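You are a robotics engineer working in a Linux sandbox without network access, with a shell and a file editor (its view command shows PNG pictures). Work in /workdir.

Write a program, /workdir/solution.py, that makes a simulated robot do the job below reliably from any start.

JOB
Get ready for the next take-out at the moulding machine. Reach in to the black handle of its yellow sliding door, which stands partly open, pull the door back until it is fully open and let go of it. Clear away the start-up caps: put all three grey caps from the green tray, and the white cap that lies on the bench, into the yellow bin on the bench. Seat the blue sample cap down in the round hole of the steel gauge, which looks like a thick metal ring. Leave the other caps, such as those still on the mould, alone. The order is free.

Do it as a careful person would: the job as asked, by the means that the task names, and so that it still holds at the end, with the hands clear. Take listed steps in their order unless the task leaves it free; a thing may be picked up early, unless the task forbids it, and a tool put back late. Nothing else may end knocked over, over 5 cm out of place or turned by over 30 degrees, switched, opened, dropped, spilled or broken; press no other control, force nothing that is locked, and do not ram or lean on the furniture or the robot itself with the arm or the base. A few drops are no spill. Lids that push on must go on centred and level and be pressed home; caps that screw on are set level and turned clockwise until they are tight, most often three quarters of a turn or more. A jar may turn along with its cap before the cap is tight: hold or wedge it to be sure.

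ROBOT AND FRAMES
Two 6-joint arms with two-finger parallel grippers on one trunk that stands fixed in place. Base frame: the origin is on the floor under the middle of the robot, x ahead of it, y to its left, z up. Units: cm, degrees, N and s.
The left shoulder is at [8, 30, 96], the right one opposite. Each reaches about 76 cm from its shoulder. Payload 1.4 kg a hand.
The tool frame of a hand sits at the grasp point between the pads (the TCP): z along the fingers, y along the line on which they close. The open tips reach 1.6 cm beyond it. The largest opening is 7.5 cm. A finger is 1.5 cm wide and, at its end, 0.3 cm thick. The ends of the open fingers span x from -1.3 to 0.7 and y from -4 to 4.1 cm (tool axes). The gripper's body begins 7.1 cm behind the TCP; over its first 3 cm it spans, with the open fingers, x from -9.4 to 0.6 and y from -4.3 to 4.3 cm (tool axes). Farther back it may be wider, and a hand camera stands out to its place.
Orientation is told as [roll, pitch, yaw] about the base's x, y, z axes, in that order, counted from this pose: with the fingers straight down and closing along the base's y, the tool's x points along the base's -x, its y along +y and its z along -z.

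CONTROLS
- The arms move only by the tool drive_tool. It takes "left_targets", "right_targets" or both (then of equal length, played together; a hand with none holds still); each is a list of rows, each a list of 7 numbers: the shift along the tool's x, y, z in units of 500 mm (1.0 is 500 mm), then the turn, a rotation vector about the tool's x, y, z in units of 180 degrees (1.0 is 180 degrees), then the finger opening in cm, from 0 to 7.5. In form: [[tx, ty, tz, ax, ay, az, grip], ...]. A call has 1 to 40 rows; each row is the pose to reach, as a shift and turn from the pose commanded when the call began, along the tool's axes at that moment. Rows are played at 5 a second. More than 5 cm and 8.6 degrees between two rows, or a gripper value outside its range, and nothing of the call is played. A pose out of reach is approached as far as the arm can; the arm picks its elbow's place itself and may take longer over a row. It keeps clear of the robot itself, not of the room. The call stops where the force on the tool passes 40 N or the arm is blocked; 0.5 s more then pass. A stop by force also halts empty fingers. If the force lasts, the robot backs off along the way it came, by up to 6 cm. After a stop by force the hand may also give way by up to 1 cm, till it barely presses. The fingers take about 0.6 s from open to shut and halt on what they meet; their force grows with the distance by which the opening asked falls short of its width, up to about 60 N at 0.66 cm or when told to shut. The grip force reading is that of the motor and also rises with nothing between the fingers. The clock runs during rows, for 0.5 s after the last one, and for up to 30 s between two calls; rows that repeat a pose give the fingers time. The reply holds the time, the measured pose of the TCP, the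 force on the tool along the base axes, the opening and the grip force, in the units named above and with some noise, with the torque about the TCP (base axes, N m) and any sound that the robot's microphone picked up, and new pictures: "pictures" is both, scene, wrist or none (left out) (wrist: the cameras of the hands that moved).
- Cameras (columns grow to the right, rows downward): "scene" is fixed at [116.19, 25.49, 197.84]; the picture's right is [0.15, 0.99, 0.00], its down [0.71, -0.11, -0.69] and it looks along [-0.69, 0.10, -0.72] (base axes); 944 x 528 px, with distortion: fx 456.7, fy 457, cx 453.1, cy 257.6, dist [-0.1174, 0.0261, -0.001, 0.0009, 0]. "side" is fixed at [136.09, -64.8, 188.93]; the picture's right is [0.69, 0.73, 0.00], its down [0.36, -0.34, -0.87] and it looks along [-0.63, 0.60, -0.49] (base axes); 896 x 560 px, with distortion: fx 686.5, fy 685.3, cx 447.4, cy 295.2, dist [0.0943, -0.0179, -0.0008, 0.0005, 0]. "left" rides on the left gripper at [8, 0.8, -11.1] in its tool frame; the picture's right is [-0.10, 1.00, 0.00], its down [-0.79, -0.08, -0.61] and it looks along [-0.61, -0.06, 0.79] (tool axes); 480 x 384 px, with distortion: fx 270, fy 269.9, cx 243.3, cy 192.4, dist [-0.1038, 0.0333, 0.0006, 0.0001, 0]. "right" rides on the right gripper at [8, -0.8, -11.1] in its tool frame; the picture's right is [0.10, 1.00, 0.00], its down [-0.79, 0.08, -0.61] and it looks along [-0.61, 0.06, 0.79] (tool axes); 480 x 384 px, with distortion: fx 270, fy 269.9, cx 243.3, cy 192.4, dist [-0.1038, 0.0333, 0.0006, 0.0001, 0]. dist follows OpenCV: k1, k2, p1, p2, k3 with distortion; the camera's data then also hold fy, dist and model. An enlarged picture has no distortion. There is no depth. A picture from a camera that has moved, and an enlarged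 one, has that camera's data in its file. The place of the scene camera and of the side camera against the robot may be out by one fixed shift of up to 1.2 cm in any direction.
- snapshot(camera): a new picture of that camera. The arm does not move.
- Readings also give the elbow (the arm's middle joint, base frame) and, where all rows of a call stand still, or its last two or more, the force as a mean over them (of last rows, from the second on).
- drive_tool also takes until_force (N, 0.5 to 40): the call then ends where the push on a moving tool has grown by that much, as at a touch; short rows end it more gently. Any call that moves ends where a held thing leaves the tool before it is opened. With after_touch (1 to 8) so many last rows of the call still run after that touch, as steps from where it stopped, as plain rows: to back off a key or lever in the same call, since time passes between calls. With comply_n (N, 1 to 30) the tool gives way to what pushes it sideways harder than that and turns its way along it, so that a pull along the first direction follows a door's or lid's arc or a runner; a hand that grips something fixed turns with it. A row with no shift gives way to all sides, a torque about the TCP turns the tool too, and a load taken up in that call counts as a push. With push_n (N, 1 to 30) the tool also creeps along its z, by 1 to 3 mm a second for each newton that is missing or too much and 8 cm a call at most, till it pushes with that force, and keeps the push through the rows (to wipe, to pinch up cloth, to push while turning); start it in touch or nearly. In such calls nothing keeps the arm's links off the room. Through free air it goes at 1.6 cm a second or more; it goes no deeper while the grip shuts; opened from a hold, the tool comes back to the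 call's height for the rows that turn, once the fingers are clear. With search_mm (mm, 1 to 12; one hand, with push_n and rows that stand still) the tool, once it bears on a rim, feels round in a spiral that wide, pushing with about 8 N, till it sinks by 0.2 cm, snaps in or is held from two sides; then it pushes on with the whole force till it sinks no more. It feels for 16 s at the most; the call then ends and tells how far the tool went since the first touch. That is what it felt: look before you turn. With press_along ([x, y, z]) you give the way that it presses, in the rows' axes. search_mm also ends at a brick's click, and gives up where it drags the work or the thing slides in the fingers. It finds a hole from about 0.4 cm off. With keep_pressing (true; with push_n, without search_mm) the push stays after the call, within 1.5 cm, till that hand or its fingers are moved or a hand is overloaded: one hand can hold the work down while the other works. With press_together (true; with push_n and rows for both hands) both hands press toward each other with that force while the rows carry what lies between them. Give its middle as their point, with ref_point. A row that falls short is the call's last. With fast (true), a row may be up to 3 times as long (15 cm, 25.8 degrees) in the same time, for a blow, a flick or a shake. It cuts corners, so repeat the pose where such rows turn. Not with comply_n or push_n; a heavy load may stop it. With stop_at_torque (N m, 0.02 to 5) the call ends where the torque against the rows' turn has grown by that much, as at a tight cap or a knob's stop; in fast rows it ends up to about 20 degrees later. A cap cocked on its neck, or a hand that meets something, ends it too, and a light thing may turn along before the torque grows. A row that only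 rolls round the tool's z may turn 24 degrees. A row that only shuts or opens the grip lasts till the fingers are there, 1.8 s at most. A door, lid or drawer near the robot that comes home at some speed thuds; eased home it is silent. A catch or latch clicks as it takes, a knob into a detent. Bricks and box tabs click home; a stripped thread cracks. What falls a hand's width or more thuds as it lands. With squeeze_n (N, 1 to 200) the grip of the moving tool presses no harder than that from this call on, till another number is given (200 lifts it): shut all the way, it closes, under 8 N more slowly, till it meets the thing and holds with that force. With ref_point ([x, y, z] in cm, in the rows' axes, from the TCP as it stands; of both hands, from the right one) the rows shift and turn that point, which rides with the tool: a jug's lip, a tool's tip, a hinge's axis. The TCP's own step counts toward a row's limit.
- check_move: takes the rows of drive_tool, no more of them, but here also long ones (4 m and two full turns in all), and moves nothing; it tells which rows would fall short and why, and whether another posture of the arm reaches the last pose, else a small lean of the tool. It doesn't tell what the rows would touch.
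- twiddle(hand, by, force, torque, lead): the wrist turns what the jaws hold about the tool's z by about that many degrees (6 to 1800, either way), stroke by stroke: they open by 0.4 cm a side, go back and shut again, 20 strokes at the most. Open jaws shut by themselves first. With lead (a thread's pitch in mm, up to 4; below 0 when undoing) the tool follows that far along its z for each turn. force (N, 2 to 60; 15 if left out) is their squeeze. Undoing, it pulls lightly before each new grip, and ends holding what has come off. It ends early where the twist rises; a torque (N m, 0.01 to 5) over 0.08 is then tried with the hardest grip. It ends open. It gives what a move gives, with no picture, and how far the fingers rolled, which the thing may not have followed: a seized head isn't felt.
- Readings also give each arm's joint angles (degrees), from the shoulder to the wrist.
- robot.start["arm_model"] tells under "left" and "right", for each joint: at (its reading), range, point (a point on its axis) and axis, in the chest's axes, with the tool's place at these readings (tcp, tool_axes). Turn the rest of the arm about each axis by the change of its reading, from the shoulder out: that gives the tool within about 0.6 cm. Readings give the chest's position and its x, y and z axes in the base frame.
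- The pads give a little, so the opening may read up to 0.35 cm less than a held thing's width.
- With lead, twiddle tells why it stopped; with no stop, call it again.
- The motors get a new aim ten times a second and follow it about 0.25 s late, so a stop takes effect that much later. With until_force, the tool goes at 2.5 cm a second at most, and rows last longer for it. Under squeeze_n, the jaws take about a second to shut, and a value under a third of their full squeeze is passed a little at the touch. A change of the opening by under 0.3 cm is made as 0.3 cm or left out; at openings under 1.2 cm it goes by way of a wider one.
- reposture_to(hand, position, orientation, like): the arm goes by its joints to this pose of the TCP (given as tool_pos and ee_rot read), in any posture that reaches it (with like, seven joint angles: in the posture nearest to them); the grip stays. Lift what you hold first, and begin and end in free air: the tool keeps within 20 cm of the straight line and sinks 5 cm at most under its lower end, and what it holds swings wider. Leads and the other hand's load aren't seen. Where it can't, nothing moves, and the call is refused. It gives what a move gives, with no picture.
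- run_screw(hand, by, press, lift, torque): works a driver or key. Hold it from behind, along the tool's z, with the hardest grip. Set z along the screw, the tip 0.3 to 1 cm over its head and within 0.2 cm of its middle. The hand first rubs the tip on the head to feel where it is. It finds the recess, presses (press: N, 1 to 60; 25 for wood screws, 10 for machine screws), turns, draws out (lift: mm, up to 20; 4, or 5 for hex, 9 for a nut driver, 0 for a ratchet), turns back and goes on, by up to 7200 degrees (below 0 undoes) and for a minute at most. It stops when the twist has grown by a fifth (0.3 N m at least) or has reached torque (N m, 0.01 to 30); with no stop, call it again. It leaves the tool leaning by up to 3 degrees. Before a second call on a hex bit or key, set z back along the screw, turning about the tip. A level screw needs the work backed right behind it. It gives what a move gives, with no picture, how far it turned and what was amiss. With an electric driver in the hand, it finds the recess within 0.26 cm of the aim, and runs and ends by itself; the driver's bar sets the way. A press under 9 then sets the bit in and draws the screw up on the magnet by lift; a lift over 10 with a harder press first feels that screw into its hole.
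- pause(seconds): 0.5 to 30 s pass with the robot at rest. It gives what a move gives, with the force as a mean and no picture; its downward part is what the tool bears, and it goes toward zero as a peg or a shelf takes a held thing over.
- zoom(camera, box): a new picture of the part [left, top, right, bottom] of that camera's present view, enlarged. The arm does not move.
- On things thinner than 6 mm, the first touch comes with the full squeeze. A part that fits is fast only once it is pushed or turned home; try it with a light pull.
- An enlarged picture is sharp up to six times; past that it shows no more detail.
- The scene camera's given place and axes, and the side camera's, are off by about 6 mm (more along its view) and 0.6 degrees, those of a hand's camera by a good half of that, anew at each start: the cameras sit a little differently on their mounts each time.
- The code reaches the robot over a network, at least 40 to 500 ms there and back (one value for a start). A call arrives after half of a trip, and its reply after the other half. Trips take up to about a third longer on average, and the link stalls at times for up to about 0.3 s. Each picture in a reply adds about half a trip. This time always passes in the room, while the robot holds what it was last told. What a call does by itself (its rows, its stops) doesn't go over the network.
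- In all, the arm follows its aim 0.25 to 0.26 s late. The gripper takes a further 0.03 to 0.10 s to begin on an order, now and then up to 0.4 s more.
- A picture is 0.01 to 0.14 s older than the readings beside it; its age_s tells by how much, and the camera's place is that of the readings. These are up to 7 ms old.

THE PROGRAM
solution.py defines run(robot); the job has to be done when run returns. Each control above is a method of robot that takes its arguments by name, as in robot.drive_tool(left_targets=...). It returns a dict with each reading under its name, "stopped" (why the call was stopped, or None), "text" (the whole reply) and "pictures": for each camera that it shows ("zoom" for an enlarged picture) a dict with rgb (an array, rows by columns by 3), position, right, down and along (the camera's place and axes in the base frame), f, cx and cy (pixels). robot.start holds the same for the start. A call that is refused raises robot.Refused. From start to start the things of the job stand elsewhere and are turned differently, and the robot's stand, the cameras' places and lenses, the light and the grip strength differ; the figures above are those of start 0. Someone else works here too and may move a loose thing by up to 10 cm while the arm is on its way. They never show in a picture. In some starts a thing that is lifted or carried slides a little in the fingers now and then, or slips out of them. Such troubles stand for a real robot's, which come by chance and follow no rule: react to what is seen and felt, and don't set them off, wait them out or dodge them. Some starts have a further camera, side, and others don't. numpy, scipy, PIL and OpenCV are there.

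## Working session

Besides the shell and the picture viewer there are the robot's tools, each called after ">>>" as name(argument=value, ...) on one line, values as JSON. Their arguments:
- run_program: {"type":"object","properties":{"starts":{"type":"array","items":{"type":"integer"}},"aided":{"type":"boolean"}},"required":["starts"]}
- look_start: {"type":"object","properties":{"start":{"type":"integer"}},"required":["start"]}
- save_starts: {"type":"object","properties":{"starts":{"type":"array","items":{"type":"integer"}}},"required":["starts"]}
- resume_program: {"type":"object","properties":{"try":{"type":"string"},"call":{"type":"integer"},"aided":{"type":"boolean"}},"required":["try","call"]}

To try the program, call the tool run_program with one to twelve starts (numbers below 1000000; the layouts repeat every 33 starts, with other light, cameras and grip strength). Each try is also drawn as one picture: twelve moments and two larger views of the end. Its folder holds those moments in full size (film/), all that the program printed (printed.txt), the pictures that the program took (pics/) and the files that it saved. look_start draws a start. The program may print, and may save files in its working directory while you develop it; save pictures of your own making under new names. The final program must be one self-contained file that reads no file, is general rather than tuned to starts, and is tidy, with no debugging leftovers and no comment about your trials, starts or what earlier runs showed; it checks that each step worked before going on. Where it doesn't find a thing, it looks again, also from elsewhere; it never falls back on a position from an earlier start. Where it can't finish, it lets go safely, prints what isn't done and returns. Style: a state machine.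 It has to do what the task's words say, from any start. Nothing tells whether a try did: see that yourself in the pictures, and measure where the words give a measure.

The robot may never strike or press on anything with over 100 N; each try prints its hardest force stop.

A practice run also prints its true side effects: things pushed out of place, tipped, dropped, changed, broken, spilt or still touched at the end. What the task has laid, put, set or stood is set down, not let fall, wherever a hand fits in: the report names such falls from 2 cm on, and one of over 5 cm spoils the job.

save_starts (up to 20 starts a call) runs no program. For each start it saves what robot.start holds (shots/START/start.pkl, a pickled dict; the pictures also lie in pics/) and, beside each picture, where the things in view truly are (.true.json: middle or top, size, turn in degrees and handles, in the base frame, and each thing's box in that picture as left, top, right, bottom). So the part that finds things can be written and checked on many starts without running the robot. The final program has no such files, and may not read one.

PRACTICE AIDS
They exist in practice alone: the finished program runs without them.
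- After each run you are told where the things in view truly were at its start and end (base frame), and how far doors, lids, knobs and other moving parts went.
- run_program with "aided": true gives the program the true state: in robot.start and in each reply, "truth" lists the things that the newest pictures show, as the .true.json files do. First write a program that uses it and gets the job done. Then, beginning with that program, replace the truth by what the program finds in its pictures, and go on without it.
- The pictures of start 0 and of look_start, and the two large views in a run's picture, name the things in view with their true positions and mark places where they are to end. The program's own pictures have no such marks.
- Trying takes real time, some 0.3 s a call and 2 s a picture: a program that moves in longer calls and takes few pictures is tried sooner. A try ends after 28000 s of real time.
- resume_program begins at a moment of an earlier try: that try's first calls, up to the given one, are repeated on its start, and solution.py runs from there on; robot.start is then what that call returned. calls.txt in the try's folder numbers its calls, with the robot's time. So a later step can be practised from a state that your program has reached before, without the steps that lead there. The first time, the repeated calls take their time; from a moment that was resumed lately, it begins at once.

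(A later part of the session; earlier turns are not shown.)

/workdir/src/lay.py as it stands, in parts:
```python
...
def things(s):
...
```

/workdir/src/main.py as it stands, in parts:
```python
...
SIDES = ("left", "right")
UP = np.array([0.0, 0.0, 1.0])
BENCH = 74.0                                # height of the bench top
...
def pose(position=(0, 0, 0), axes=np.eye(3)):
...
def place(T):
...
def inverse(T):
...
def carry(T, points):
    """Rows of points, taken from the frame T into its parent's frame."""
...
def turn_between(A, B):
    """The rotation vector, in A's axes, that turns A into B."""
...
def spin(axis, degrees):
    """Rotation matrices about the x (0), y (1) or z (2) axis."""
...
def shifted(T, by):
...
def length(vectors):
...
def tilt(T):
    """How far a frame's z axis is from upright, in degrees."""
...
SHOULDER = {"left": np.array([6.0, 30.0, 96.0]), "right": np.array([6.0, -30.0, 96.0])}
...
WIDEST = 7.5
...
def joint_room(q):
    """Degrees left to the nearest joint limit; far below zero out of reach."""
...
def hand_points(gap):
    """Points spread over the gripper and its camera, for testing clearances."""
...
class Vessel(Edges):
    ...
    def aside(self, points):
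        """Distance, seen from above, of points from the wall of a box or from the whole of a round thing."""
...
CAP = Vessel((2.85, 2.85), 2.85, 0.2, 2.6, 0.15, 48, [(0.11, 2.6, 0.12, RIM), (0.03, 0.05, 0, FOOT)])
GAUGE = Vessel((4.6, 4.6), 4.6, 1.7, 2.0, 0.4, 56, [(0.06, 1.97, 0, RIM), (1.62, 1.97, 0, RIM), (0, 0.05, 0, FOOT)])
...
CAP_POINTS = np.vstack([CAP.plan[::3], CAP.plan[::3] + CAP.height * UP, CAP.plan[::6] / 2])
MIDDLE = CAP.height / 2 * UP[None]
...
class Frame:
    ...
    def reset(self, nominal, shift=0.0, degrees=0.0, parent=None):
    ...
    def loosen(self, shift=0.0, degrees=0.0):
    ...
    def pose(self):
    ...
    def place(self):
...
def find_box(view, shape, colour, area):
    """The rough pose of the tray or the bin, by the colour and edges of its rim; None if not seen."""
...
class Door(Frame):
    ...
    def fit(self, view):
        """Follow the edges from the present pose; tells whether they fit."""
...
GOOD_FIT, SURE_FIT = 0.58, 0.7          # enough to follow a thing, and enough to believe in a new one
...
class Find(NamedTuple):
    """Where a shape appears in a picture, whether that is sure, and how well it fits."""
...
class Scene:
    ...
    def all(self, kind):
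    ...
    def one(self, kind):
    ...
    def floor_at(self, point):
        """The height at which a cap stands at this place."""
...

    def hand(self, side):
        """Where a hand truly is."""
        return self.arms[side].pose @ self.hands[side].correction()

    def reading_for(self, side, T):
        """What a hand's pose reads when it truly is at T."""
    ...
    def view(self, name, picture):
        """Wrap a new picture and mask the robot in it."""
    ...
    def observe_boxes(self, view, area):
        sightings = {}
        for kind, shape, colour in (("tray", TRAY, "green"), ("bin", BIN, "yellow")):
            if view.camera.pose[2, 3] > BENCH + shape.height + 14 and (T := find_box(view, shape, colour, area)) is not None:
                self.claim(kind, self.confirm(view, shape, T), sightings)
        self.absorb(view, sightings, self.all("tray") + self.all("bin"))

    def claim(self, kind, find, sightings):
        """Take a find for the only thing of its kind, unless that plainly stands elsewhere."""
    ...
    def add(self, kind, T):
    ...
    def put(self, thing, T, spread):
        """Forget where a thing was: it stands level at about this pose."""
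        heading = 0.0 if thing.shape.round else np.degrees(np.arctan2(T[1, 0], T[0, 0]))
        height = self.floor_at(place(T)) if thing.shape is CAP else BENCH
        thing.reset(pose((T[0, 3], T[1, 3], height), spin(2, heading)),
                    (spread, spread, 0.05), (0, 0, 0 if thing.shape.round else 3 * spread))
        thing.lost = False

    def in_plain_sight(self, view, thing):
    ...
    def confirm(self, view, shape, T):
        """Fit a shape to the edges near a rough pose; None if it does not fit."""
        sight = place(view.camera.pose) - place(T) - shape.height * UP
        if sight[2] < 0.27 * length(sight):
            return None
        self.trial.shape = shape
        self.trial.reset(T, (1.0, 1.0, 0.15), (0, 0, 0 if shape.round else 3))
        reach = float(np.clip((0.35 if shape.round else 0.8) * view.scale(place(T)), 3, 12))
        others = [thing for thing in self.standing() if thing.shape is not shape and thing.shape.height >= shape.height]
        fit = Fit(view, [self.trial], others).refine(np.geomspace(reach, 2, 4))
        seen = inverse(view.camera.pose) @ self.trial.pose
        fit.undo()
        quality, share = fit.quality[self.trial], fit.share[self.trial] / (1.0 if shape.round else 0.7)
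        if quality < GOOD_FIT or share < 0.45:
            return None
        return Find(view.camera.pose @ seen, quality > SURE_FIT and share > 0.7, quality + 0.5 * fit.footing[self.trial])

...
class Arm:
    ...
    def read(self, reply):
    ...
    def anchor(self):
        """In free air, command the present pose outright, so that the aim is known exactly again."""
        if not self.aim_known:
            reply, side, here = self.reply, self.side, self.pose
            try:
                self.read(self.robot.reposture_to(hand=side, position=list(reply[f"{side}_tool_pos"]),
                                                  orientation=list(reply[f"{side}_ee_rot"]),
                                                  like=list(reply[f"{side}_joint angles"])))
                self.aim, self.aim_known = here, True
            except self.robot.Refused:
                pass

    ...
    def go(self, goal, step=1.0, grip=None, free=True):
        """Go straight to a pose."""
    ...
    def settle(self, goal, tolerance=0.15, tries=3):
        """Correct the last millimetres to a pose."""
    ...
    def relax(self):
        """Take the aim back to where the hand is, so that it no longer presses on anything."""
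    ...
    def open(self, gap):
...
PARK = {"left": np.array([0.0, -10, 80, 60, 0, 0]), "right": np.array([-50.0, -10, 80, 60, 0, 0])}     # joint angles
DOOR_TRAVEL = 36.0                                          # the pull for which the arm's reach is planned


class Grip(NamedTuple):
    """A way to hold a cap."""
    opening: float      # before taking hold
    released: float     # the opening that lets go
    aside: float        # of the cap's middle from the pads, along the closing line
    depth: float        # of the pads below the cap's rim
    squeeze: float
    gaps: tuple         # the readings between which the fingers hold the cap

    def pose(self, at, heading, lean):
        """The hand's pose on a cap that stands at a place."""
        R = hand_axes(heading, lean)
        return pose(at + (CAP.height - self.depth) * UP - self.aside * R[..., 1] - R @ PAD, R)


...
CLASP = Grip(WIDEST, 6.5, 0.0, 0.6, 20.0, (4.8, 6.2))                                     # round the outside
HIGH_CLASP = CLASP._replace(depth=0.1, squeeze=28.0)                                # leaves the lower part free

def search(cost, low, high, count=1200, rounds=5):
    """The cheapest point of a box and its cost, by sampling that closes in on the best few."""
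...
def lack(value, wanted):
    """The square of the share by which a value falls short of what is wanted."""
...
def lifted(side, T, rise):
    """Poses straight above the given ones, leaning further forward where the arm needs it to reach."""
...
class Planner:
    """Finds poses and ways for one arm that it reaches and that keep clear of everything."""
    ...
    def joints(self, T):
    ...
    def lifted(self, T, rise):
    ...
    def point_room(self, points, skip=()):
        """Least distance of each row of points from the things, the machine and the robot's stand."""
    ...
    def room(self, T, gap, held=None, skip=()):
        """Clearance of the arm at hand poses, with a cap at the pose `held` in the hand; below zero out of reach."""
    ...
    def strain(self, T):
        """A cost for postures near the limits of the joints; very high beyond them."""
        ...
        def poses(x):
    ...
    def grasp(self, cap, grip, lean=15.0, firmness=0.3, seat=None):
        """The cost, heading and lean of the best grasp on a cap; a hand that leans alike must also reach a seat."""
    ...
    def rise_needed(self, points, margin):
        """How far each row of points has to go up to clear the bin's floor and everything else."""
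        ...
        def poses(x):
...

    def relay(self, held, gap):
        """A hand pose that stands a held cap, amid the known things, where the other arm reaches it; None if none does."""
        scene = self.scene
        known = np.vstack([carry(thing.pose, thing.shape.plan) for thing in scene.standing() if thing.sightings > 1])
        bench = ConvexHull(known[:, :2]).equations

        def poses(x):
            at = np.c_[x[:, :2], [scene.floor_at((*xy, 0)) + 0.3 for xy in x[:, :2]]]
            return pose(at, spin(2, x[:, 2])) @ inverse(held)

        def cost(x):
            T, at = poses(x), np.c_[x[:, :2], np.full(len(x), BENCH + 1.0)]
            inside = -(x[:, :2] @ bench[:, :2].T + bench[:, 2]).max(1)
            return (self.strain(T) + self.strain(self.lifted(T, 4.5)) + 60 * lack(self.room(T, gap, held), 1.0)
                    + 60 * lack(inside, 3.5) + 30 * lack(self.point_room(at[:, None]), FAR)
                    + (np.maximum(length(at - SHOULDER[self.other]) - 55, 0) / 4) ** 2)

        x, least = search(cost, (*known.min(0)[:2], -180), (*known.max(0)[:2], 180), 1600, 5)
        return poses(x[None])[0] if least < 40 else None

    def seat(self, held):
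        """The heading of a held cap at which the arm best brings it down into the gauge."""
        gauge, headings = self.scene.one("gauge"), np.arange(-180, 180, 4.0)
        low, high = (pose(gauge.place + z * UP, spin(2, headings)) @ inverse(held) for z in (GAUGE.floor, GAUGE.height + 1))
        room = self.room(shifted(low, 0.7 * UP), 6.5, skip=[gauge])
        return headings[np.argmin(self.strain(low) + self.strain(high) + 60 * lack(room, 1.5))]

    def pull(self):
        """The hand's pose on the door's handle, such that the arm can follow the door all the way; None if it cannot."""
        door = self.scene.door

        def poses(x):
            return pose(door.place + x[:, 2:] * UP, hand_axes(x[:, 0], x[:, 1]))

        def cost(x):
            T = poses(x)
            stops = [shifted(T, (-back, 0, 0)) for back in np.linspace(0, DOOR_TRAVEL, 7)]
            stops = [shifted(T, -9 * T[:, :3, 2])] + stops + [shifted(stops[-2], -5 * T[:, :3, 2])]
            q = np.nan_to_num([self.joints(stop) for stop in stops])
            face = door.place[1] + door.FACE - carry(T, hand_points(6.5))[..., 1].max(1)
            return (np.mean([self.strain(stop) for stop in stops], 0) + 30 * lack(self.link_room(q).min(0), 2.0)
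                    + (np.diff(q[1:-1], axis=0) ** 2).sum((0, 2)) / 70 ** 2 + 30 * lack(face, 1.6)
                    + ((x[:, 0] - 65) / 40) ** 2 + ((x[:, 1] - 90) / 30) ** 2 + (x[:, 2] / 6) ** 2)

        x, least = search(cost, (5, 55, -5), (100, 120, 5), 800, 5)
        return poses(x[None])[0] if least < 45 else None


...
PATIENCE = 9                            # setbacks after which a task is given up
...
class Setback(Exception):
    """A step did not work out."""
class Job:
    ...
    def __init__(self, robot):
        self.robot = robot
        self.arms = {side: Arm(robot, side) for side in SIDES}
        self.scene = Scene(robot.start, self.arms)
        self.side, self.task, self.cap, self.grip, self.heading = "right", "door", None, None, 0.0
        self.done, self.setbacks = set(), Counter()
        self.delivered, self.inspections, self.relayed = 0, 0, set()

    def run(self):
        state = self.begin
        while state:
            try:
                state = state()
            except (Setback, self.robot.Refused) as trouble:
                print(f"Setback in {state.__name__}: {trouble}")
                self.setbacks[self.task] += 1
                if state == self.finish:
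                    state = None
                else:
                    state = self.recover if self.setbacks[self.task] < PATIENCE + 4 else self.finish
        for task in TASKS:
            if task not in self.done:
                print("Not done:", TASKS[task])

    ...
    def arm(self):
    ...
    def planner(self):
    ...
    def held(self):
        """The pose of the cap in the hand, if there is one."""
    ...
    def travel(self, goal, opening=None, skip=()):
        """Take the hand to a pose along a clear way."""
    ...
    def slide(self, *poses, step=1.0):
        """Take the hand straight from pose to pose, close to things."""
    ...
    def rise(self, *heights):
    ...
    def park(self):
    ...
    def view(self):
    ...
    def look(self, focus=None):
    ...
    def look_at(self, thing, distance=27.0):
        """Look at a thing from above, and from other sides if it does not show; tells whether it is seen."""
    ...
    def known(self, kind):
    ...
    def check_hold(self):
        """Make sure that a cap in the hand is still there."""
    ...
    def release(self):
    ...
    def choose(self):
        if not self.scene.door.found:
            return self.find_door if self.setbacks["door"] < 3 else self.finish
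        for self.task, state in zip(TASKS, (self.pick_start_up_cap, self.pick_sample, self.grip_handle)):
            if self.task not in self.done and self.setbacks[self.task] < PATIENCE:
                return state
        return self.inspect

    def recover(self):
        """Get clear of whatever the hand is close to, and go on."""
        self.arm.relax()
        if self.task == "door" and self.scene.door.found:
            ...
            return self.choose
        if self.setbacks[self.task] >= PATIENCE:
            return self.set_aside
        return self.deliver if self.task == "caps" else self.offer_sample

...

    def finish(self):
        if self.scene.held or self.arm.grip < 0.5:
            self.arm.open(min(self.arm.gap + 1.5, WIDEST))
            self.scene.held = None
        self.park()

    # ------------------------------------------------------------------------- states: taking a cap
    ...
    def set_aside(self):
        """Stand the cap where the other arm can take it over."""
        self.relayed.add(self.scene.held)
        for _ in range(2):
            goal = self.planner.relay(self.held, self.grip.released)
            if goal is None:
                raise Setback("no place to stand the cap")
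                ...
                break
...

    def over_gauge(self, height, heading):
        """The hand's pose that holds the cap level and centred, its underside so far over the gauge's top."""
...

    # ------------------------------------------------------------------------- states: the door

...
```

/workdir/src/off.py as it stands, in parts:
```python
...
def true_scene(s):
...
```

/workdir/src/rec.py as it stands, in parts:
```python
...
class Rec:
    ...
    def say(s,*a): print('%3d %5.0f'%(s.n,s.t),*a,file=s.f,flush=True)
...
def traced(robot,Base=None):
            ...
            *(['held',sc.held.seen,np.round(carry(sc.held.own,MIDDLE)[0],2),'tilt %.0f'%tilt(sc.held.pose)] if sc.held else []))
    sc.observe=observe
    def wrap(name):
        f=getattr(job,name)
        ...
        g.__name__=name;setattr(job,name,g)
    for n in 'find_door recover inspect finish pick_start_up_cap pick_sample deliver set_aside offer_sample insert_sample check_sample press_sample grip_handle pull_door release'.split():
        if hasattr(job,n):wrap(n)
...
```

```bash
cd /workdir && cp -r parts /tmp/parts_013 && python3 - <<'EOF'
import re
def sub(f,a,b,n=1):
    s=open(f).read(); assert s.count(a)>=1,(f,a); open(f,'w').write(s.replace(a,b,n))
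f='parts/4_scene.py'
sub(f,'''    def hand(self, side):''','''    def perched(self, point):
        """Whether a cap at this place would be in or on the gauge or on a wall, so that its height and tilt are open."""
        return any(thing.shape.aside(carry(inverse(thing.pose), point[None]))[0] < CAP.corner - 0.6
                   for thing in self.all("tray") + self.all("gauge"))

    def hand(self, side):''')
sub(f,'''            if view.camera.pose[2, 3] > BENCH + shape.height + 14 and (T := find_box(view, shape, colour, area)) is not None:
                self.claim(kind, self.confirm(view, shape, T), sightings)
''','''            if view.camera.pose[2, 3] > BENCH + shape.height + 14 and (T := find_box(view, shape, colour, area)) is not None:
                finds = [self.confirm(view, shape, guess) for guess in [T] + [box.pose for box in self.all(kind)]]
                self.claim(kind, max(filter(None, finds), key=lambda find: find.score, default=None), sightings)
''')
sub(f,'''        """Forget where a thing was: it stands level at about this pose."""
        heading = 0.0 if thing.shape.round else np.degrees(np.arctan2(T[1, 0], T[0, 0]))
        height = self.floor_at(place(T)) if thing.shape is CAP else BENCH
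        thing.reset(pose((T[0, 3], T[1, 3], height), spin(2, heading)),
                    (spread, spread, 0.05), (0, 0, 0 if thing.shape.round else 3 * spread))
        thing.lost = False
''','''        """Forget where a thing was: it stands at about this pose."""
        heading = 0.0 if thing.shape.round else np.degrees(np.arctan2(T[1, 0], T[0, 0]))
        height = self.floor_at(place(T)) if thing.shape is CAP else BENCH
        thing.reset(pose((T[0, 3], T[1, 3], height), spin(2, heading)),
                    (spread, spread, 0.05), (0, 0, 0 if thing.shape.round else 3 * spread))
        if thing.shape is CAP and self.perched(place(T)):
            thing.loosen((0, 0, 1.2), (10, 10, 0))
        thing.lost = False
''')
sub(f,'''        self.trial.reset(T, (1.0, 1.0, 0.15), (0, 0, 0 if shape.round else 3))
''','''        self.trial.reset(T, (1.0, 1.0, 0.15), (0, 0, 0 if shape.round else 3))
        if shape is CAP and self.perched(place(T)):
            self.trial.loosen((0, 0, 1.2), (10, 10, 0))
''')
sub(f,'''        return Find(view.camera.pose @ seen, quality > SURE_FIT and share > 0.7, quality + 0.5 * fit.footing[self.trial])''',
'''        sure = quality > SURE_FIT and share > 0.7 and sight[2] > 0.5 * length(sight)
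        return Find(view.camera.pose @ seen, sure, quality + 0.5 * fit.footing[self.trial])''')

f='parts/5_arm.py'
sub(f,'''        if not self.aim_known:
            reply, side''','''        astray = length(place(self.aim) - place(self.pose)) > 2.5 or length(turn_between(self.aim, self.pose)) > 0.1
        if astray or not self.aim_known:
            reply, side''')

f='parts/6_plan.py'
sub(f,'''DOOR_TRAVEL = 36.0 ''','''DOOR_TRAVEL = 36.0 ''')
sub(f,'''

class Grip(NamedTuple):''','''
# The cap enters the gauge canted, low edge first.  That edge draws the gauge along a little, which centres the two,
# while the cap is turned level.  Each stage: the cant, and how far the edge is past the bore's wall and over the top.
SEATING = ((18, -0.8, 0.9), (18, -0.8, -0.55), (18, 0.4, -0.55), (9, 0.9, -0.6), (0, 1.4, -0.7), (0, 1.5, -1.4))


class Grip(NamedTuple):''')
sub(f,'''HIGH_CLASP = CLASP._replace(depth=0.1, squeeze=28.0)                                # leaves the lower part free''',
'''HIGH_CLASP = CLASP._replace(released=7.2, depth=0.1, squeeze=28.0)                        # leaves the lower part free''')
s=open(f).read()
a=s.index('    def seat(self, held):');b=s.index('    def pull(self):')
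s=s[:a]+'''    def seating(self, held, heading, way):
        """The hand's poses at the stages of seating a cap that has this heading, its low edge so far round from it."""
        top = pose(self.scene.one("gauge").place + GAUGE.height * UP, spin(2, heading + way))
        from_edge = pose((-CAP.corner, 0, 0), spin(2, -way)) @ inverse(held)
        return np.array([top @ pose((CAP.corner + past, 0, over), spin(1, cant)) @ from_edge for cant, past, over in SEATING])

    def seat(self, held):
        """The heading and way with which the arm best seats a held cap; None if it cannot."""
        gauge = self.scene.one("gauge")

        def cost(x):
            stages = self.seating(held, x[:, 0], x[:, 1])
            drawn = carry(pose(gauge.place + UP, spin(2, x[:, 0] + x[:, 1])), GAUGE.plan[::4] + (1.5, 0, 0))
            return (np.mean([self.strain(T) for T in (*stages, self.lifted(stages[0], 2.5), self.lifted(stages[-1], 5.0))], 0)
                    + sum(30 * lack(self.room(T, HIGH_CLASP.released, skip=[gauge]), 1.2) for T in stages[[1, -1]])
                    + 3 * lack(self.point_room(drawn, [gauge]), 1.5) + 3 * np.cos(np.radians(x[:, 1])) ** 2)

        x, least = search(cost, (-180, -180), (180, 180), 800, 4)
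        return x if least < 45 else None

'''+s[b:]
s=s.replace('''    def relay(self, held, gap):
        """A hand pose that stands a held cap, amid the known things, where the other arm reaches it; None if none does."""''',
'''    def stand(self, held, gap, point, within):
        """A hand pose that stands a held cap amid the known things, if possible within a distance of a point."""''')
s=s.replace('''                    + (np.maximum(length(at - SHOULDER[self.other]) - 55, 0) / 4) ** 2)''','''                    + np.maximum(length(at - point) - within, 0) / 2)''')
s=s.replace('''        x, least = search(cost, (*known.min(0)[:2], -180), (*known.max(0)[:2], 180), 1600, 5)
        return poses(x[None])[0] if least < 40 else None''','''        x, least = search(cost, (*known.min(0)[:2], -180), (*known.max(0)[:2], 180), 1600, 5)
        return poses(x[None])[0] if least < 60 else None''')
open(f,'w').write(s)

f='parts/7_job.py'
sub(f,'''        self.side, self.task, self.cap, self.grip, self.heading = "right", "door", None, None, 0.0''','''        self.side, self.task, self.cap, self.grip, self.seat = "right", "door", None, None, None''')
sub(f,'''                if state == self.finish:
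                    state = None
                else:
                    state = self.recover if self.setbacks[self.task] < PATIENCE + 4 else self.finish
''','''                state = self.recover if self.setbacks[self.task] < 2 * PATIENCE else None
''')
sub(f,'''                return state
        return self.inspect
''','''                return state
        self.task = "end"
        return self.inspect if self.setbacks["end"] < 3 else None
''')
sub(f,'''        if self.setbacks[self.task] >= PATIENCE:
            return self.set_aside
''','''        if self.setbacks[self.task] >= PATIENCE:
            return self.set_aside if self.setbacks[self.task] < PATIENCE + 4 else self.lower_cap
''')
sub(f,'''    def finish(self):
        if self.scene.held or self.arm.grip < 0.5:
            self.arm.open(min(self.arm.gap + 1.5, WIDEST))
            self.scene.held = None
        self.park()
''','''    def lower_cap(self):
        """The last resort with a cap in the hand: let it down where the hand is, as far as there is room."""
        points = np.vstack([carry(self.hand @ self.held, CAP_POINTS), carry(self.hand, hand_points(self.grip.released))])
        self.arm.go(shifted(self.arm.pose, min(self.planner.rise_needed(points[None], 0.5)[0], 0) * UP), free=False)
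        self.release()
        return self.recover

    def finish(self):
        self.park()
''')
sub(f,'''        """Stand the cap where the other arm can take it over."""
        self.relayed.add(self.scene.held)
        for _ in range(2):
            goal = self.planner.relay(self.held, self.grip.released)
''','''        """Stand the cap on the bench: where the other arm can take it over, or close by if the task is given up."""
        self.relayed.add(self.scene.held)
        near = (SHOULDER[self.planner.other], 55.0) if self.setbacks[self.task] < PATIENCE else (place(self.hand), 15.0)
        for _ in range(2):
            goal = self.planner.stand(self.held, self.grip.released, *near)
''')
s=open(f).read()
a=s.index('    def over_gauge(self');b=s.index('    # ------------------------------------------------------------------------- states: the door')
s=s[:a]+'''    def seating(self):
        return self.planner.seating(self.held, *self.seat)

    def offer_sample(self):
        """Bring the cap close over the gauge, canted."""
        gauge = self.known("gauge")
        if not self.look_at(gauge, 25.0):
            raise Setback("the gauge is no longer at its place")
        for _ in range(3):
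            planned, self.seat = gauge.place, self.planner.seat(self.held)
            if self.seat is None:
                raise Setback("no way into the gauge")
            self.travel(self.planner.lifted(self.seating()[0], 2.5))
            self.look(gauge)
            if not gauge.seen:
                raise Setback("the gauge is no longer at its place")
            if length(gauge.place - planned) < 1.5:
                break
        return self.insert_sample

    def insert_sample(self):
        gauge = self.scene.one("gauge")
        self.slide(self.seating()[0], step=0.5)
        self.look(gauge)
        self.check_hold()
        if not (gauge.seen and self.scene.held.seen):
            raise Setback("the cap and the gauge are not both to be seen")
        stages = self.seating()
        self.slide(stages[1], step=0.3)
        self.arm.settle(self.scene.reading_for(self.side, stages[1]), 0.15, 1)
        self.slide(*stages[2:], step=0.25)
        self.check_hold()
        gauge.loosen((1.0, 1.0, 0))
        self.look(gauge)
        if carry(self.hand @ self.held, CAP.plan)[:, 2].max() > gauge.place[2] + GAUGE.height - 0.3:
            raise Setback("the cap does not go into the hole")
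        self.release()
        self.arm.relax()
        self.rise(2.0, 5.0)
        return self.check_sample

    def check_sample(self):
        gauge = self.known("gauge")
        self.look(gauge)
        if not self.look_at(gauge, 20.0):
            raise Setback("the gauge is no longer at its place")
        self.done.add("sample")
        return self.choose

'''+s[b:]
open(f,'w').write(s)

f='src/rec.py'
sub(f,'''    sc.observe=observe
''','''        ga,bl=sc.one('gauge'),sc.held if sc.held and sc.held.kind=='blue' else sc.one('blue')
        if ga and bl and length(ga.place-bl.place)<8:
            tg=[x for x in rec.truth if x['name']=='cup gauge'];tb=[x for x in rec.truth if x['name']=='ribbed cap']
            tb=min(tb,key=lambda x:length(np.array(x['centre'])-bl.place),default=None)
            rec.say('      blue-gauge',carry(bl.pose,MIDDLE)[0]-ga.place-(0,0,1.7),'tilt %.1f'%tilt(bl.pose),'true',np.array(tb['centre'])-tg[0]['centre']-(0,0,.7) if tg and tb else None,tb and tb.get('tilt'),'gauge',tg[0]['centre'] if tg else None,'F',job.arm.force)
    sc.observe=observe
''')
sub(f,"set_aside offer","set_aside lower_cap offer")
EOF
python3 build.py && cat > solution.py <<'EOF'
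import sys; sys.path.insert(0,'/workdir/src')
from rec import traced
from main import Job
class Part(Job):
    def __init__(s,robot):
        super().__init__(robot); s.done.add('caps'); s.scene.most_in_bin=4
def run(robot): traced(robot,Part)
EOF
cat /tmp/p1.py; python3 - <<'EOF'
import sys,json; sys.path.insert(0,'/workdir/src')
import pickle
log=pickle.load(open('/workdir/runs/013_start0/log.pkl','rb'))
for x in log[89][2]['truth']: print(x)
EOF
cat > /tmp/q4.py <<'EOF'
import sys; sys.path.insert(0,'/workdir/src')
from off import *
for s in range(33):
    sc=true_scene(s);ga=sc.one('gauge');bl=sc.one('blue');t=time.time()
    side=min(SIDES,key=lambda h:length(SHOULDER[h]-ga.place));P=Planner(sc,side)
    c,h,l=P.grasp(bl,HIGH_CLASP,15.,.3,ga);T=HIGH_CLASP.pose(bl.place,h,l);held=inverse(T)@pose(bl.place,spin(2,h));sc.things.remove(bl)
    x=P.seat(held)
    st=P.seating(held,*x) if x is not None else None
    print(s,side,'grasp %.1f %.0f %.0f'%(c,h,l),'seat',x,None if x is None else (joint_room(P.joints(st)).round(),P.room(st[[1,-1]],7.2,skip=[ga])),'%.1fs'%(time.time()-t))
EOF
python3 /tmp/q4.py
```

```text
import sys;sys.path.insert(0,'/workdir/src')
from off import *
import main
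C=main.Scene.confirm;F=main.Fit.refine;Q=[];last=[None]
def ref(s,r):
    F(s,r);last[0]=s;return s
main.Fit.refine=ref
def conf(s,v,shape,T):
    last[0]=None;r=C(s,v,shape,T)
    if not shape.round and last[0]: Q.append('%s %.2f %.2f'%('T' if shape is TRAY else 'B',last[0].quality[s.trial],last[0].share[s.trial]))
    return r
main.Scene.confirm=conf
for s in range(int(sys.argv[1]),33,2):
    st=pickle.load(open(f'/workdir/shots/{s}/start.pkl','rb'));arms={h:fake(st,h) for h in SIDES};sc=Scene(st,arms);L=layout(s)
    sc.door.reset(pose(L['handle']));t=time.time();Q.clear();o=[]
    for cam in('scene','side','left','right'):
        sc.observe(sc.view(cam,st['pictures'][cam]))
        if cam=='scene':o=errors(sc,L)[0]
    e=errors(sc,L);print(s,e[0],e[1],round(e[2],2),round(time.time()-t))
{'name': 'yellow safety door', 'centre': [6.4, 70.6, 151.0], 'handles': [[54.2, 65.3, 122.2]], 'moves': 'slides', 'axis': [-1.0, 0.0, 0.0], 'now': 50.0, 'shut_open': [0.0, 82.0]}
{'name': 'ribbed cap', 'centre': [67.0, 2.6, 75.7], 'size': [5.8, 5.8, 2.6], 'yaw': -81.0, 'tilt': 0, 'foot_top_z': [74.4, 77.0]}
{'name': 'yellow regrind bin', 'centre': [62.6, -1.3, 79.0], 'size': [20.0, 16.0, 10.0], 'yaw': 0.0, 'tilt': 0, 'foot_top_z': [74.0, 84.0]}
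{'name': 'ribbed cap', 'centre': [59.2, 2.8, 75.7], 'size': [5.8, 5.8, 2.6], 'yaw': 44.0, 'tilt': 0, 'foot_top_z': [74.4, 77.0]}
{'name': 'ribbed cap', 'centre': [58.1, -4.1, 75.7], 'size': [5.8, 5.8, 2.6], 'yaw': 86.0, 'tilt': 0, 'foot_top_z': [74.4, 77.0]}
{'name': 'ribbed cap', 'centre': [58.8, 40.4, 78.5], 'size': [5.8, 5.8, 2.6], 'yaw': 68.0, 'tilt': 3, 'foot_top_z': [77.1, 80.0]}
{'name': 'bore of the cup gauge', 'top': [59.0, 40.4, 74.4], 'size': [5.8, 5.8], 'yaw': 0.0}
{'name': 'ribbed cap', 'centre': [67.9, -4.7, 75.7], 'size': [5.8, 5.8, 2.6], 'yaw': 177.0, 'tilt': 0, 'foot_top_z': [74.4, 77.0]}
{'name': 'cup gauge', 'centre': [59.0, 40.4, 75.0], 'size': [9.2, 9.2, 2.0], 'yaw': 0.0, 'tilt': 0, 'foot_top_z': [74.0, 76.0]}
{'name': 'green cap tray', 'centre': [57.0, 21.4, 75.7], 'size': [29.0, 21.0, 3.5], 'yaw': 0.0, 'tilt': 0, 'foot_top_z': [74.0, 77.5]}
{'name': 'left bench drawer', 'centre': [65.0, 8.3, 61.6], 'handles': [[65.0, -9.3, 64.0]], 'moves': 'slides', 'axis': [0.0, -1.0, 0.0], 'now': 0.0, 'shut_open': [0.0, 36.0]}
0 left grasp 0.0 11 14 seat [ -2.02 -90.17] (array([ 31.,  33.,  34.,  30.,  24.,  25.]), array([ 2.95,  2.45])) 0.7s
1 left grasp 0.2 55 13 seat [ 25.93  91.38] (array([ 34.,  36.,  37.,  31.,  23.,  24.]), array([ 2.95,  2.46])) 0.5s
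2 left grasp 0.0 1 15 seat [ -9.06 -90.31] (array([ 38.,  40.,  40.,  38.,  34.,  35.]), array([ 2.94,  2.44])) 0.4s
3 left grasp 0.4 90 23 seat [ 14.22 -90.28] (array([ 63.,  65.,  65.,  63.,  61.,  62.]), array([ 2.89,  2.39])) 0.5s
4 left grasp 0.0 34 18 seat [ 25.45  89.57] (array([ 14.,  17.,  15.,  17.,  18.,  19.]), array([ 2.92,  2.42])) 0.4s
5 left grasp 0.1 49 13 seat [ 25.25  90.51] (array([ 43.,  45.,  45.,  43.,  41.,  42.]), array([ 2.96,  2.46])) 0.6s
6 left grasp 0.0 13 15 seat [ -0.03 -90.49] (array([ 30.,  32.,  32.,  29.,  24.,  25.]), array([ 2.94,  2.45])) 0.4s
7 left grasp 0.0 49 15 seat [ 32.89  90.07] (array([ 40.,  42.,  42.,  40.,  38.,  39.]), array([ 2.94,  2.45])) 0.5s
8 left grasp 0.0 33 15 seat [ 10.06 -89.82] (array([ 42.,  44.,  44.,  43.,  41.,  42.]), array([ 2.94,  2.45])) 0.6s
9 left grasp 2.8 59 42 seat [  8.21  87.36] (array([ 22.,  23.,  24.,  20.,  14.,  15.]), array([ 2.84,  2.34])) 0.3s
10 left grasp 0.0 37 15 seat [  8.76 -89.54] (array([ 42.,  45.,  44.,  43.,  42.,  43.]), array([ 2.94,  2.45])) 0.5s
11 left grasp 0.1 48 14 seat [  8.38 -90.16] (array([ 42.,  44.,  44.,  42.,  41.,  42.]), array([ 2.95,  2.45])) 0.5s
12 left grasp 0.7 25 30 seat [  5.83 -89.04] (array([ 27.,  29.,  30.,  25.,  17.,  18.]), array([ 2.86,  2.36])) 0.4s
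13 left grasp 0.0 31 14 seat [ -2.45 -89.9 ] (array([ 53.,  56.,  55.,  54.,  53.,  54.]), array([ 2.95,  2.46])) 0.5s
14 left grasp 1.8 90 34 seat [ -3.64 -90.39] (array([ 62.,  61.,  61.,  62.,  63.,  63.]), array([ 2.85,  2.35])) 0.7s
15 left grasp 0.1 10 15 seat [ 29.37  89.79] (array([ 49.,  52.,  51.,  50.,  49.,  50.]), array([ 2.94,  2.44])) 0.6s
16 left grasp 0.1 48 13 seat [ -3.17 -90.12] (array([ 45.,  47.,  47.,  45.,  44.,  45.]), array([ 2.95,  2.46])) 0.6s
17 left grasp 0.0 10 15 seat [  4.27  90.04] (array([ 35.,  37.,  37.,  35.,  32.,  33.]), array([ 2.94,  2.45])) 0.4s
18 left grasp 0.4 90 21 seat [  9.08 -90.01] (array([ 64.,  66.,  66.,  64.,  63.,  64.]), array([ 2.9,  2.4])) 0.6s
19 left grasp 0.0 40 15 seat [ 15.98 -90.18] (array([ 50.,  52.,  52.,  50.,  49.,  50.]), array([ 2.94,  2.44])) 0.6s
20 left grasp 0.0 27 15 seat [ 23.73  89.96] (array([ 47.,  50.,  49.,  48.,  46.,  47.]), array([ 2.94,  2.44])) 0.6s
21 left grasp 0.0 28 15 seat [ 22.67  90.02] (array([ 47.,  49.,  48.,  47.,  46.,  47.]), array([ 2.94,  2.44])) 0.6s
22 left grasp 0.8 90 27 seat [ 11.23 -89.95] (array([ 44.,  45.,  45.,  43.,  40.,  41.]), array([ 2.87,  2.37])) 0.4s
23 left grasp 0.0 36 15 seat [ 13.84 -90.15] (array([ 47.,  49.,  49.,  47.,  45.,  46.]), array([ 2.94,  2.45])) 0.6s
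24 left grasp 0.0 29 18 seat [ 14.48 -88.04] (array([ 19.,  21.,  21.,  20.,  19.,  20.]), array([ 2.92,  2.42])) 0.4s
25 left grasp 1.0 0 33 seat [  8.26  88.8 ] (array([ 25.,  26.,  27.,  23.,  17.,  18.]), array([ 2.85,  2.35])) 0.3s
26 left grasp 0.0 44 15 seat [ 15.4  -89.82] (array([ 47.,  49.,  49.,  48.,  46.,  47.]), array([ 2.94,  2.45])) 0.5s
27 left grasp 1.0 90 29 seat [ 33.96  89.88] (array([ 53.,  52.,  52.,  53.,  54.,  53.]), array([ 2.86,  2.36])) 0.5s
28 left grasp 0.2 20 24 seat [  3.08 -89.01] (array([ 21.,  23.,  23.,  21.,  18.,  19.]), array([ 2.89,  2.39])) 0.4s
29 left grasp 3.0 18 46 seat [ -8.51 -88.93] (array([ 22.,  23.,  24.,  20.,  13.,  13.]), array([ 2.84,  2.34])) 0.3s
30 left grasp 0.1 43 19 seat [ 25.68  88.98] (array([ 14.,  17.,  16.,  18.,  18.,  19.]), array([ 2.91,  2.41])) 0.4s
31 left grasp 0.1 16 19 seat [ 30.15  87.91] (array([ 20.,  22.,  22.,  21.,  18.,  20.]), array([ 2.92,  2.41])) 0.5s
32 left grasp 0.0 24 16 seat [  0.13 -90.06] (array([ 33.,  34.,  35.,  32.,  29.,  30.]), array([ 2.94,  2.44])) 0.4s
```

>>> run_program(starts=[0,9], aided=true)

```text
start 0: the program ran to its end; ended at 126 s after 73 calls; force stops 1, the hardest at 43 N; side effects: none; picture: runs/014_start0/film.png
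truly, at the start (base frame, cm): yellow safety door middle [6.4, 70.6, 151.0], slid to 50.0 (shut 0.0, open 82.0); ribbed cap middle [47.0, 26.9, 75.7], turned 0.0 degrees; yellow regrind bin middle [62.6, -1.3, 79.0], turned 0.0 degrees; ribbed cap middle [53.5, 27.2, 75.7], turned 40.0 degrees; ribbed cap middle [47.2, 20.4, 75.7], turned 80.0 degrees; ribbed cap middle [46.0, 38.0, 75.3], turned 68.0 degrees; bore of the cup gauge top [59.0, 40.4, 74.4], turned 0.0 degrees; ribbed cap middle [33.7, 10.9, 75.3], turned 164.0 degrees; green cap tray middle [57.0, 21.4, 75.7], turned 0.0 degrees; cup gauge middle [59.0, 40.4, 75.0], turned 0.0 degrees; left bench drawer middle [65.0, 8.3, 61.6], slid to 0.0 (shut 0.0, open 36.0)
truly, at the end (base frame, cm): yellow safety door middle [-25.6, 70.6, 151.0], slid to 82.0 (shut 0.0, open 82.0); ribbed cap middle [47.0, 26.9, 75.7], turned 0.0 degrees; yellow regrind bin middle [62.6, -1.3, 79.0], turned 0.0 degrees; ribbed cap middle [53.5, 27.2, 75.7], turned 40.0 degrees; ribbed cap middle [47.2, 20.4, 75.7], turned 80.0 degrees; ribbed cap middle [59.0, 40.5, 75.8], turned 77.0 degrees; bore of the cup gauge top [59.0, 40.5, 74.4], turned 0.0 degrees; ribbed cap middle [33.7, 10.9, 75.3], turned 164.0 degrees
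truly, parts that move: yellow safety door slides from 0 (shut) to 820 (open) mm: 500 at the start, 500 to 820 on the way, 820 at the end; left bench drawer slides from 0 (shut) to 360 (open) mm: 0 at the start, 0 to 0 on the way, 0 at the end

start 9: the program ran to its end; ended at 141 s after 77 calls; force stops 1, the hardest at 40 N; side effects: none; picture: runs/014_start9/film.png
truly, at the start (base frame, cm): yellow safety door middle [26.4, 45.6, 151.0], slid to 50.0 (shut 0.0, open 82.0); ribbed cap middle [60.2, 12.5, 75.7], turned 0.0 degrees; yellow regrind bin middle [76.3, -20.8, 79.0], turned -55.0 degrees; ribbed cap middle [66.7, 12.8, 75.7], turned 40.0 degrees; ribbed cap middle [60.4, 6.0, 75.7], turned 80.0 degrees; ribbed cap middle [54.7, 36.2, 75.3], turned 42.0 degrees; bore of the cup gauge top [72.2, 26.0, 74.4], turned 0.0 degrees; ribbed cap middle [57.4, -22.6, 75.3], turned 160.0 degrees; cup gauge middle [72.2, 26.0, 75.0], turned 0.0 degrees; green cap tray middle [70.2, 7.0, 75.7], turned 0.0 degrees
truly, at the end (base frame, cm): yellow safety door middle [-5.6, 45.6, 151.0], slid to 82.0 (shut 0.0, open 82.0); ribbed cap middle [60.2, 12.5, 75.7], turned 0.0 degrees; yellow regrind bin middle [76.3, -20.8, 79.0], turned -55.0 degrees; ribbed cap middle [66.7, 12.8, 75.7], turned 40.0 degrees; ribbed cap middle [60.4, 6.0, 75.7], turned 80.0 degrees; ribbed cap middle [72.3, 26.0, 75.8], turned -18.0 degrees; bore of the cup gauge top [72.3, 25.9, 74.4], turned 0.0 degrees; ribbed cap middle [57.4, -22.6, 75.3], turned 160.0 degrees
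truly, parts that move: yellow safety door slides from 0 (shut) to 820 (open) mm: 500 at the start, 500 to 820 on the way, 820 at the end
```

```bash
cd /workdir; cut -c1-230 runs/014_start0/trace.txt; cat runs/014_start0/printed.txt; cut -c1-230 runs/014_start9/trace.txt;  cat runs/014_start9/printed.txt
```

```text
  0     0    look tra(59.5,22.1) bin(64.5,-0.4) gau(60.9,40.9) blu(48.3,38.6) pla(35.9,11.8) pla(49.0,27.8) | lost [] inbin 4
  0     0    look tra(59.2,21.8) bin(64.3,-0.7) gau(61.0,40.6) blu(48.2,38.3) pla(35.7,11.6) pla(48.9,27.4) pla(55.5,27.7) pla(49.1,20.9) | lost [] inbin 4
  0     0    look bin(64.1,-1.0) | lost [] inbin 4
  0     0    look tra(57.6,21.5) bin(63.0,-1.0) gau(59.4,40.2) blu(46.6,37.9) pla(34.4,11.1) pla(47.5,27.0) pla(54.0,27.3) pla(47.7,20.5) | lost [] inbin 4
  0     0 find_door right
  5    17 pick_sample left
  7    22    look tra(57.5,21.5) gau(59.2,40.3) blu*(46.4,38.0)err(0.38,-0.02) pla(47.4,27.0) pla(53.9,27.4) pla(47.6,20.6) | lost [] inbin 4
  9    25    look tra(57.5,21.6) gau(59.2,40.4) blu*(46.4,38.0)err(0.42,0.03) pla(47.4,27.1) pla(53.9,27.4) pla(47.7,20.6) | lost [] inbin 4
 12    33 offer_sample left
 14    35    look tra(57.5,21.6) gau*(59.2,39.9)err(0.23,-0.51) pla(53.9,26.7) | lost [] inbin 4 held True [ 0.2  -0.02  1.87] tilt 1
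 16    39    look tra(57.5,21.7) gau*(59.5,40.6)err(0.47,0.23) | lost [] inbin 4 held True [ 0.17 -0.    1.9 ] tilt 17
 16    39       blue-gauge [-0.43 -0.84  5.33] tilt 17.4 true [-0.4 -0.9  5.3] 18 gauge [59.0, 40.4, 75.0] F [ 6.6  1.9 -0.8]
 16    39 insert_sample left
 18    42    look tra(57.5,21.7) gau*(59.4,40.7)err(0.43,0.25) | lost [] inbin 4 held True [0.15 0.   1.93] tilt 18
 18    42       blue-gauge [ 0.22 -0.29  3.55] tilt 17.9 true [ 0.3 -0.3  3.5] 18 gauge [59.0, 40.4, 75.0] F [-6.  -2.4  0.5]
 21    48    look tra(57.5,21.7) gau*(59.4,40.8)err(0.40,0.31) | lost [] inbin 4 held True [0.17 0.03 1.9 ] tilt 3
 21    48       blue-gauge [-0.14  0.04  0.67] tilt 2.7 true [0.  0.1 0.6] 2 gauge [59.0, 40.4, 75.0] F [-5.6 -2.2  0.9]
 21    48    release left [58.87 40.72 78.2 ] [21, 16, -2] gap 5.63 cap z 76.32 tilt 3
 24    54 check_sample left
 25    54    look tra(57.5,21.7) gau*(59.4,40.8)err(0.37,0.32) blu(59.3,40.9) | lost [] inbin 4
 25    54       blue-gauge [-0.1   0.01  0.16] tilt 2.0 true [0.  0.  0.1] 0 gauge [59.0, 40.5, 75.0] F [4.4 1.4 0.3]
 27    57    look tra(57.5,21.7) gau*(59.4,40.8)err(0.36,0.27) blu(59.2,40.8) | lost [] inbin 4
 27    57       blue-gauge [-0.18  0.02  0.19] tilt 1.9 true [0.  0.  0.1] 0 gauge [59.0, 40.5, 75.0] F [ 0.3  0.1 -0.5]
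 27    57 grip_handle left
 33    71 pull_door left
 65   111    ! stopped in row 3 (left hand): the force on the tool passed its limit at 43 N (the readings are from after the stop); the commanded pose is now the measured one 
 69   116 inspect left
 72   125    look tra(57.5,21.7) bin(63.0,-0.8) gau(59.3,40.7) pla(34.4,11.3) pla(47.4,27.2) pla(53.8,26.9) pla(47.7,20.7) blu(59.2,40.8) | lost [] inbin 4
 72   125       blue-gauge [-0.07  0.05  0.04] tilt 2.8 true None 0 gauge None F [1.4 1.3 3.7]
 73   125    look tra(57.5,21.7) bin(63.0,-0.8) gau(59.3,40.7) pla(34.3,11.2) pla(47.4,27.2) pla(53.9,26.9) pla(47.7,20.7) blu(59.3,40.8) | lost [] inbin 4
 73   125       blue-gauge [-0.07  0.05  0.05] tilt 2.7 true None 0 gauge None F [1.4 1.3 3.7]
 73   125 finish left
 73   125 end, real 212 s cpu 19
  0     0    look tra(68.9,8.1) bin(74.7,-19.5) gau(71.0,26.9) pla(59.1,7.2) pla(65.5,14.0) pla(58.9,13.7) pla(56.0,-21.1) | lost [] inbin 4
  0     0    look tra(69.1,7.1) bin(75.1,-20.4) gau(71.1,25.9) pla(59.3,6.2) pla(65.6,13.0) pla(59.0,12.6) pla(56.4,-22.1) | lost [] inbin 4
  0     0    look tra(69.6,6.5) pla(59.8,5.6) pla(66.1,12.4) pla(57.0,-22.7) | lost [] inbin 4
  0     0    look tra(69.7,6.5) bin(75.8,-21.0) | lost [] inbin 4
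  0     0 find_door right
  5    19 pick_sample left
  7    23    look tra(69.7,6.6) bin(75.9,-20.9) gau(71.7,25.5) pla(59.9,5.7) pla(66.2,12.4) pla(59.7,12.1) pla(57.1,-22.6) blu(54.3,35.7) | lost [] inbin 4
  8    23    look tra(69.7,6.6) bin(75.8,-20.9) gau(71.6,25.4) pla(59.9,5.7) pla(66.2,12.4) pla(59.7,12.1) pla(57.1,-22.6) blu(54.3,35.7) | lost [] inbin 4
 10    31    look tra(69.8,6.8) gau(71.8,25.6) pla(66.4,12.6) pla(59.8,12.3) blu*(54.4,35.9)err(-0.34,-0.33) | lost [] inbin 4
 12    35    look gau(71.8,25.7) blu*(54.7,36.0)err(0.03,-0.16) | lost [] inbin 4
 17    45 offer_sample left
 19    49    look tra(70.0,6.8) gau*(72.1,25.8)err(-0.15,-0.20) pla(66.5,12.6) pla(60.0,12.3) | lost [] inbin 4 held True [0.67 0.02 1.74] tilt 12
 21    52    look tra(70.0,6.8) gau*(72.2,25.8)err(-0.03,-0.18) pla(66.5,12.6) | lost [] inbin 4 held True [0.65 0.01 1.79] tilt 18
 21    52       blue-gauge [-0.23  0.09  5.72] tilt 17.5 true [-0.1  0.1  5.7] 18 gauge [72.2, 26.0, 75.0] F [-0.3  0.2  0.2]
 21    52 insert_sample left
 23    55    look tra(70.0,6.8) gau*(72.2,25.9)err(-0.02,-0.11) pla(66.5,12.7) | lost [] inbin 4 held True [ 0.68 -0.    1.74] tilt 18
 23    55       blue-gauge [-0.16  0.25  3.32] tilt 18.2 true [0.  0.2 3.3] 18 gauge [72.2, 26.0, 75.0] F [0.4 0.3 1.6]
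 27    63    look tra(70.0,6.9) gau*(72.3,25.8)err(0.00,-0.13) pla(66.5,12.7) | lost [] inbin 4 held True [0.63 0.03 1.79] tilt 1
 27    63       blue-gauge [-0.03 -0.    0.36] tilt 1.2 true [0.  0.  0.4] 2 gauge [72.3, 25.9, 75.0] F [-4.   1.6  3.2]
 27    63    release left [71.43 25.8  77.71] [-8, 43, 2] gap 5.62 cap z 75.98 tilt 1
 30    69 check_sample left
 31    69    look tra(70.0,6.9) gau*(72.1,25.9)err(-0.18,0.00) pla(66.5,12.7) blu(72.2,25.9) | lost [] inbin 4
 31    69       blue-gauge [ 0.1  -0.06  0.11] tilt 0.2 true [0.  0.1 0.1] 0 gauge [72.3, 25.9, 75.0] F [-0.8 -0.1 -2.6]
 33    71    look tra(70.0,6.9) gau*(72.2,25.9)err(-0.11,-0.04) pla(66.6,12.7) blu(72.2,25.8) | lost [] inbin 4
 33    71       blue-gauge [ 0.04 -0.05  0.1 ] tilt 0.3 true [0.  0.1 0.1] 0 gauge [72.3, 25.9, 75.0] F [16.  -0.5 -0.4]
 33    71 grip_handle left
 39    86 pull_door left
 69   125    ! stopped in row 3 (left hand): the force on the tool passed its limit at 40 N (the readings are from after the stop); the commanded pose is now the measured one 
 73   131 inspect left
 76   139    look tra(70.0,6.9) bin(76.2,-20.6) gau(72.2,25.8) pla(60.3,6.0) pla(66.6,12.7) pla(60.1,12.4) pla(57.4,-22.3) blu(72.2,25.8) | lost [] inbin 4
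 76   139       blue-gauge [ 0.04 -0.04  0.09] tilt 0.3 true None 0 gauge None F [ 2.2 -0.2  2.4]
 77   139    look tra(70.1,6.9) bin(76.2,-20.6) gau(72.2,25.8) pla(60.3,6.0) pla(66.6,12.7) pla(60.1,12.4) pla(57.4,-22.3) blu(72.2,25.8) | lost [] inbin 4
 77   139       blue-gauge [ 0.05 -0.04  0.08] tilt 0.2 true None 0 gauge None F [ 2.2 -0.2  2.4]
 77   139 finish left
 77   139 end, real 230 s cpu 21
```

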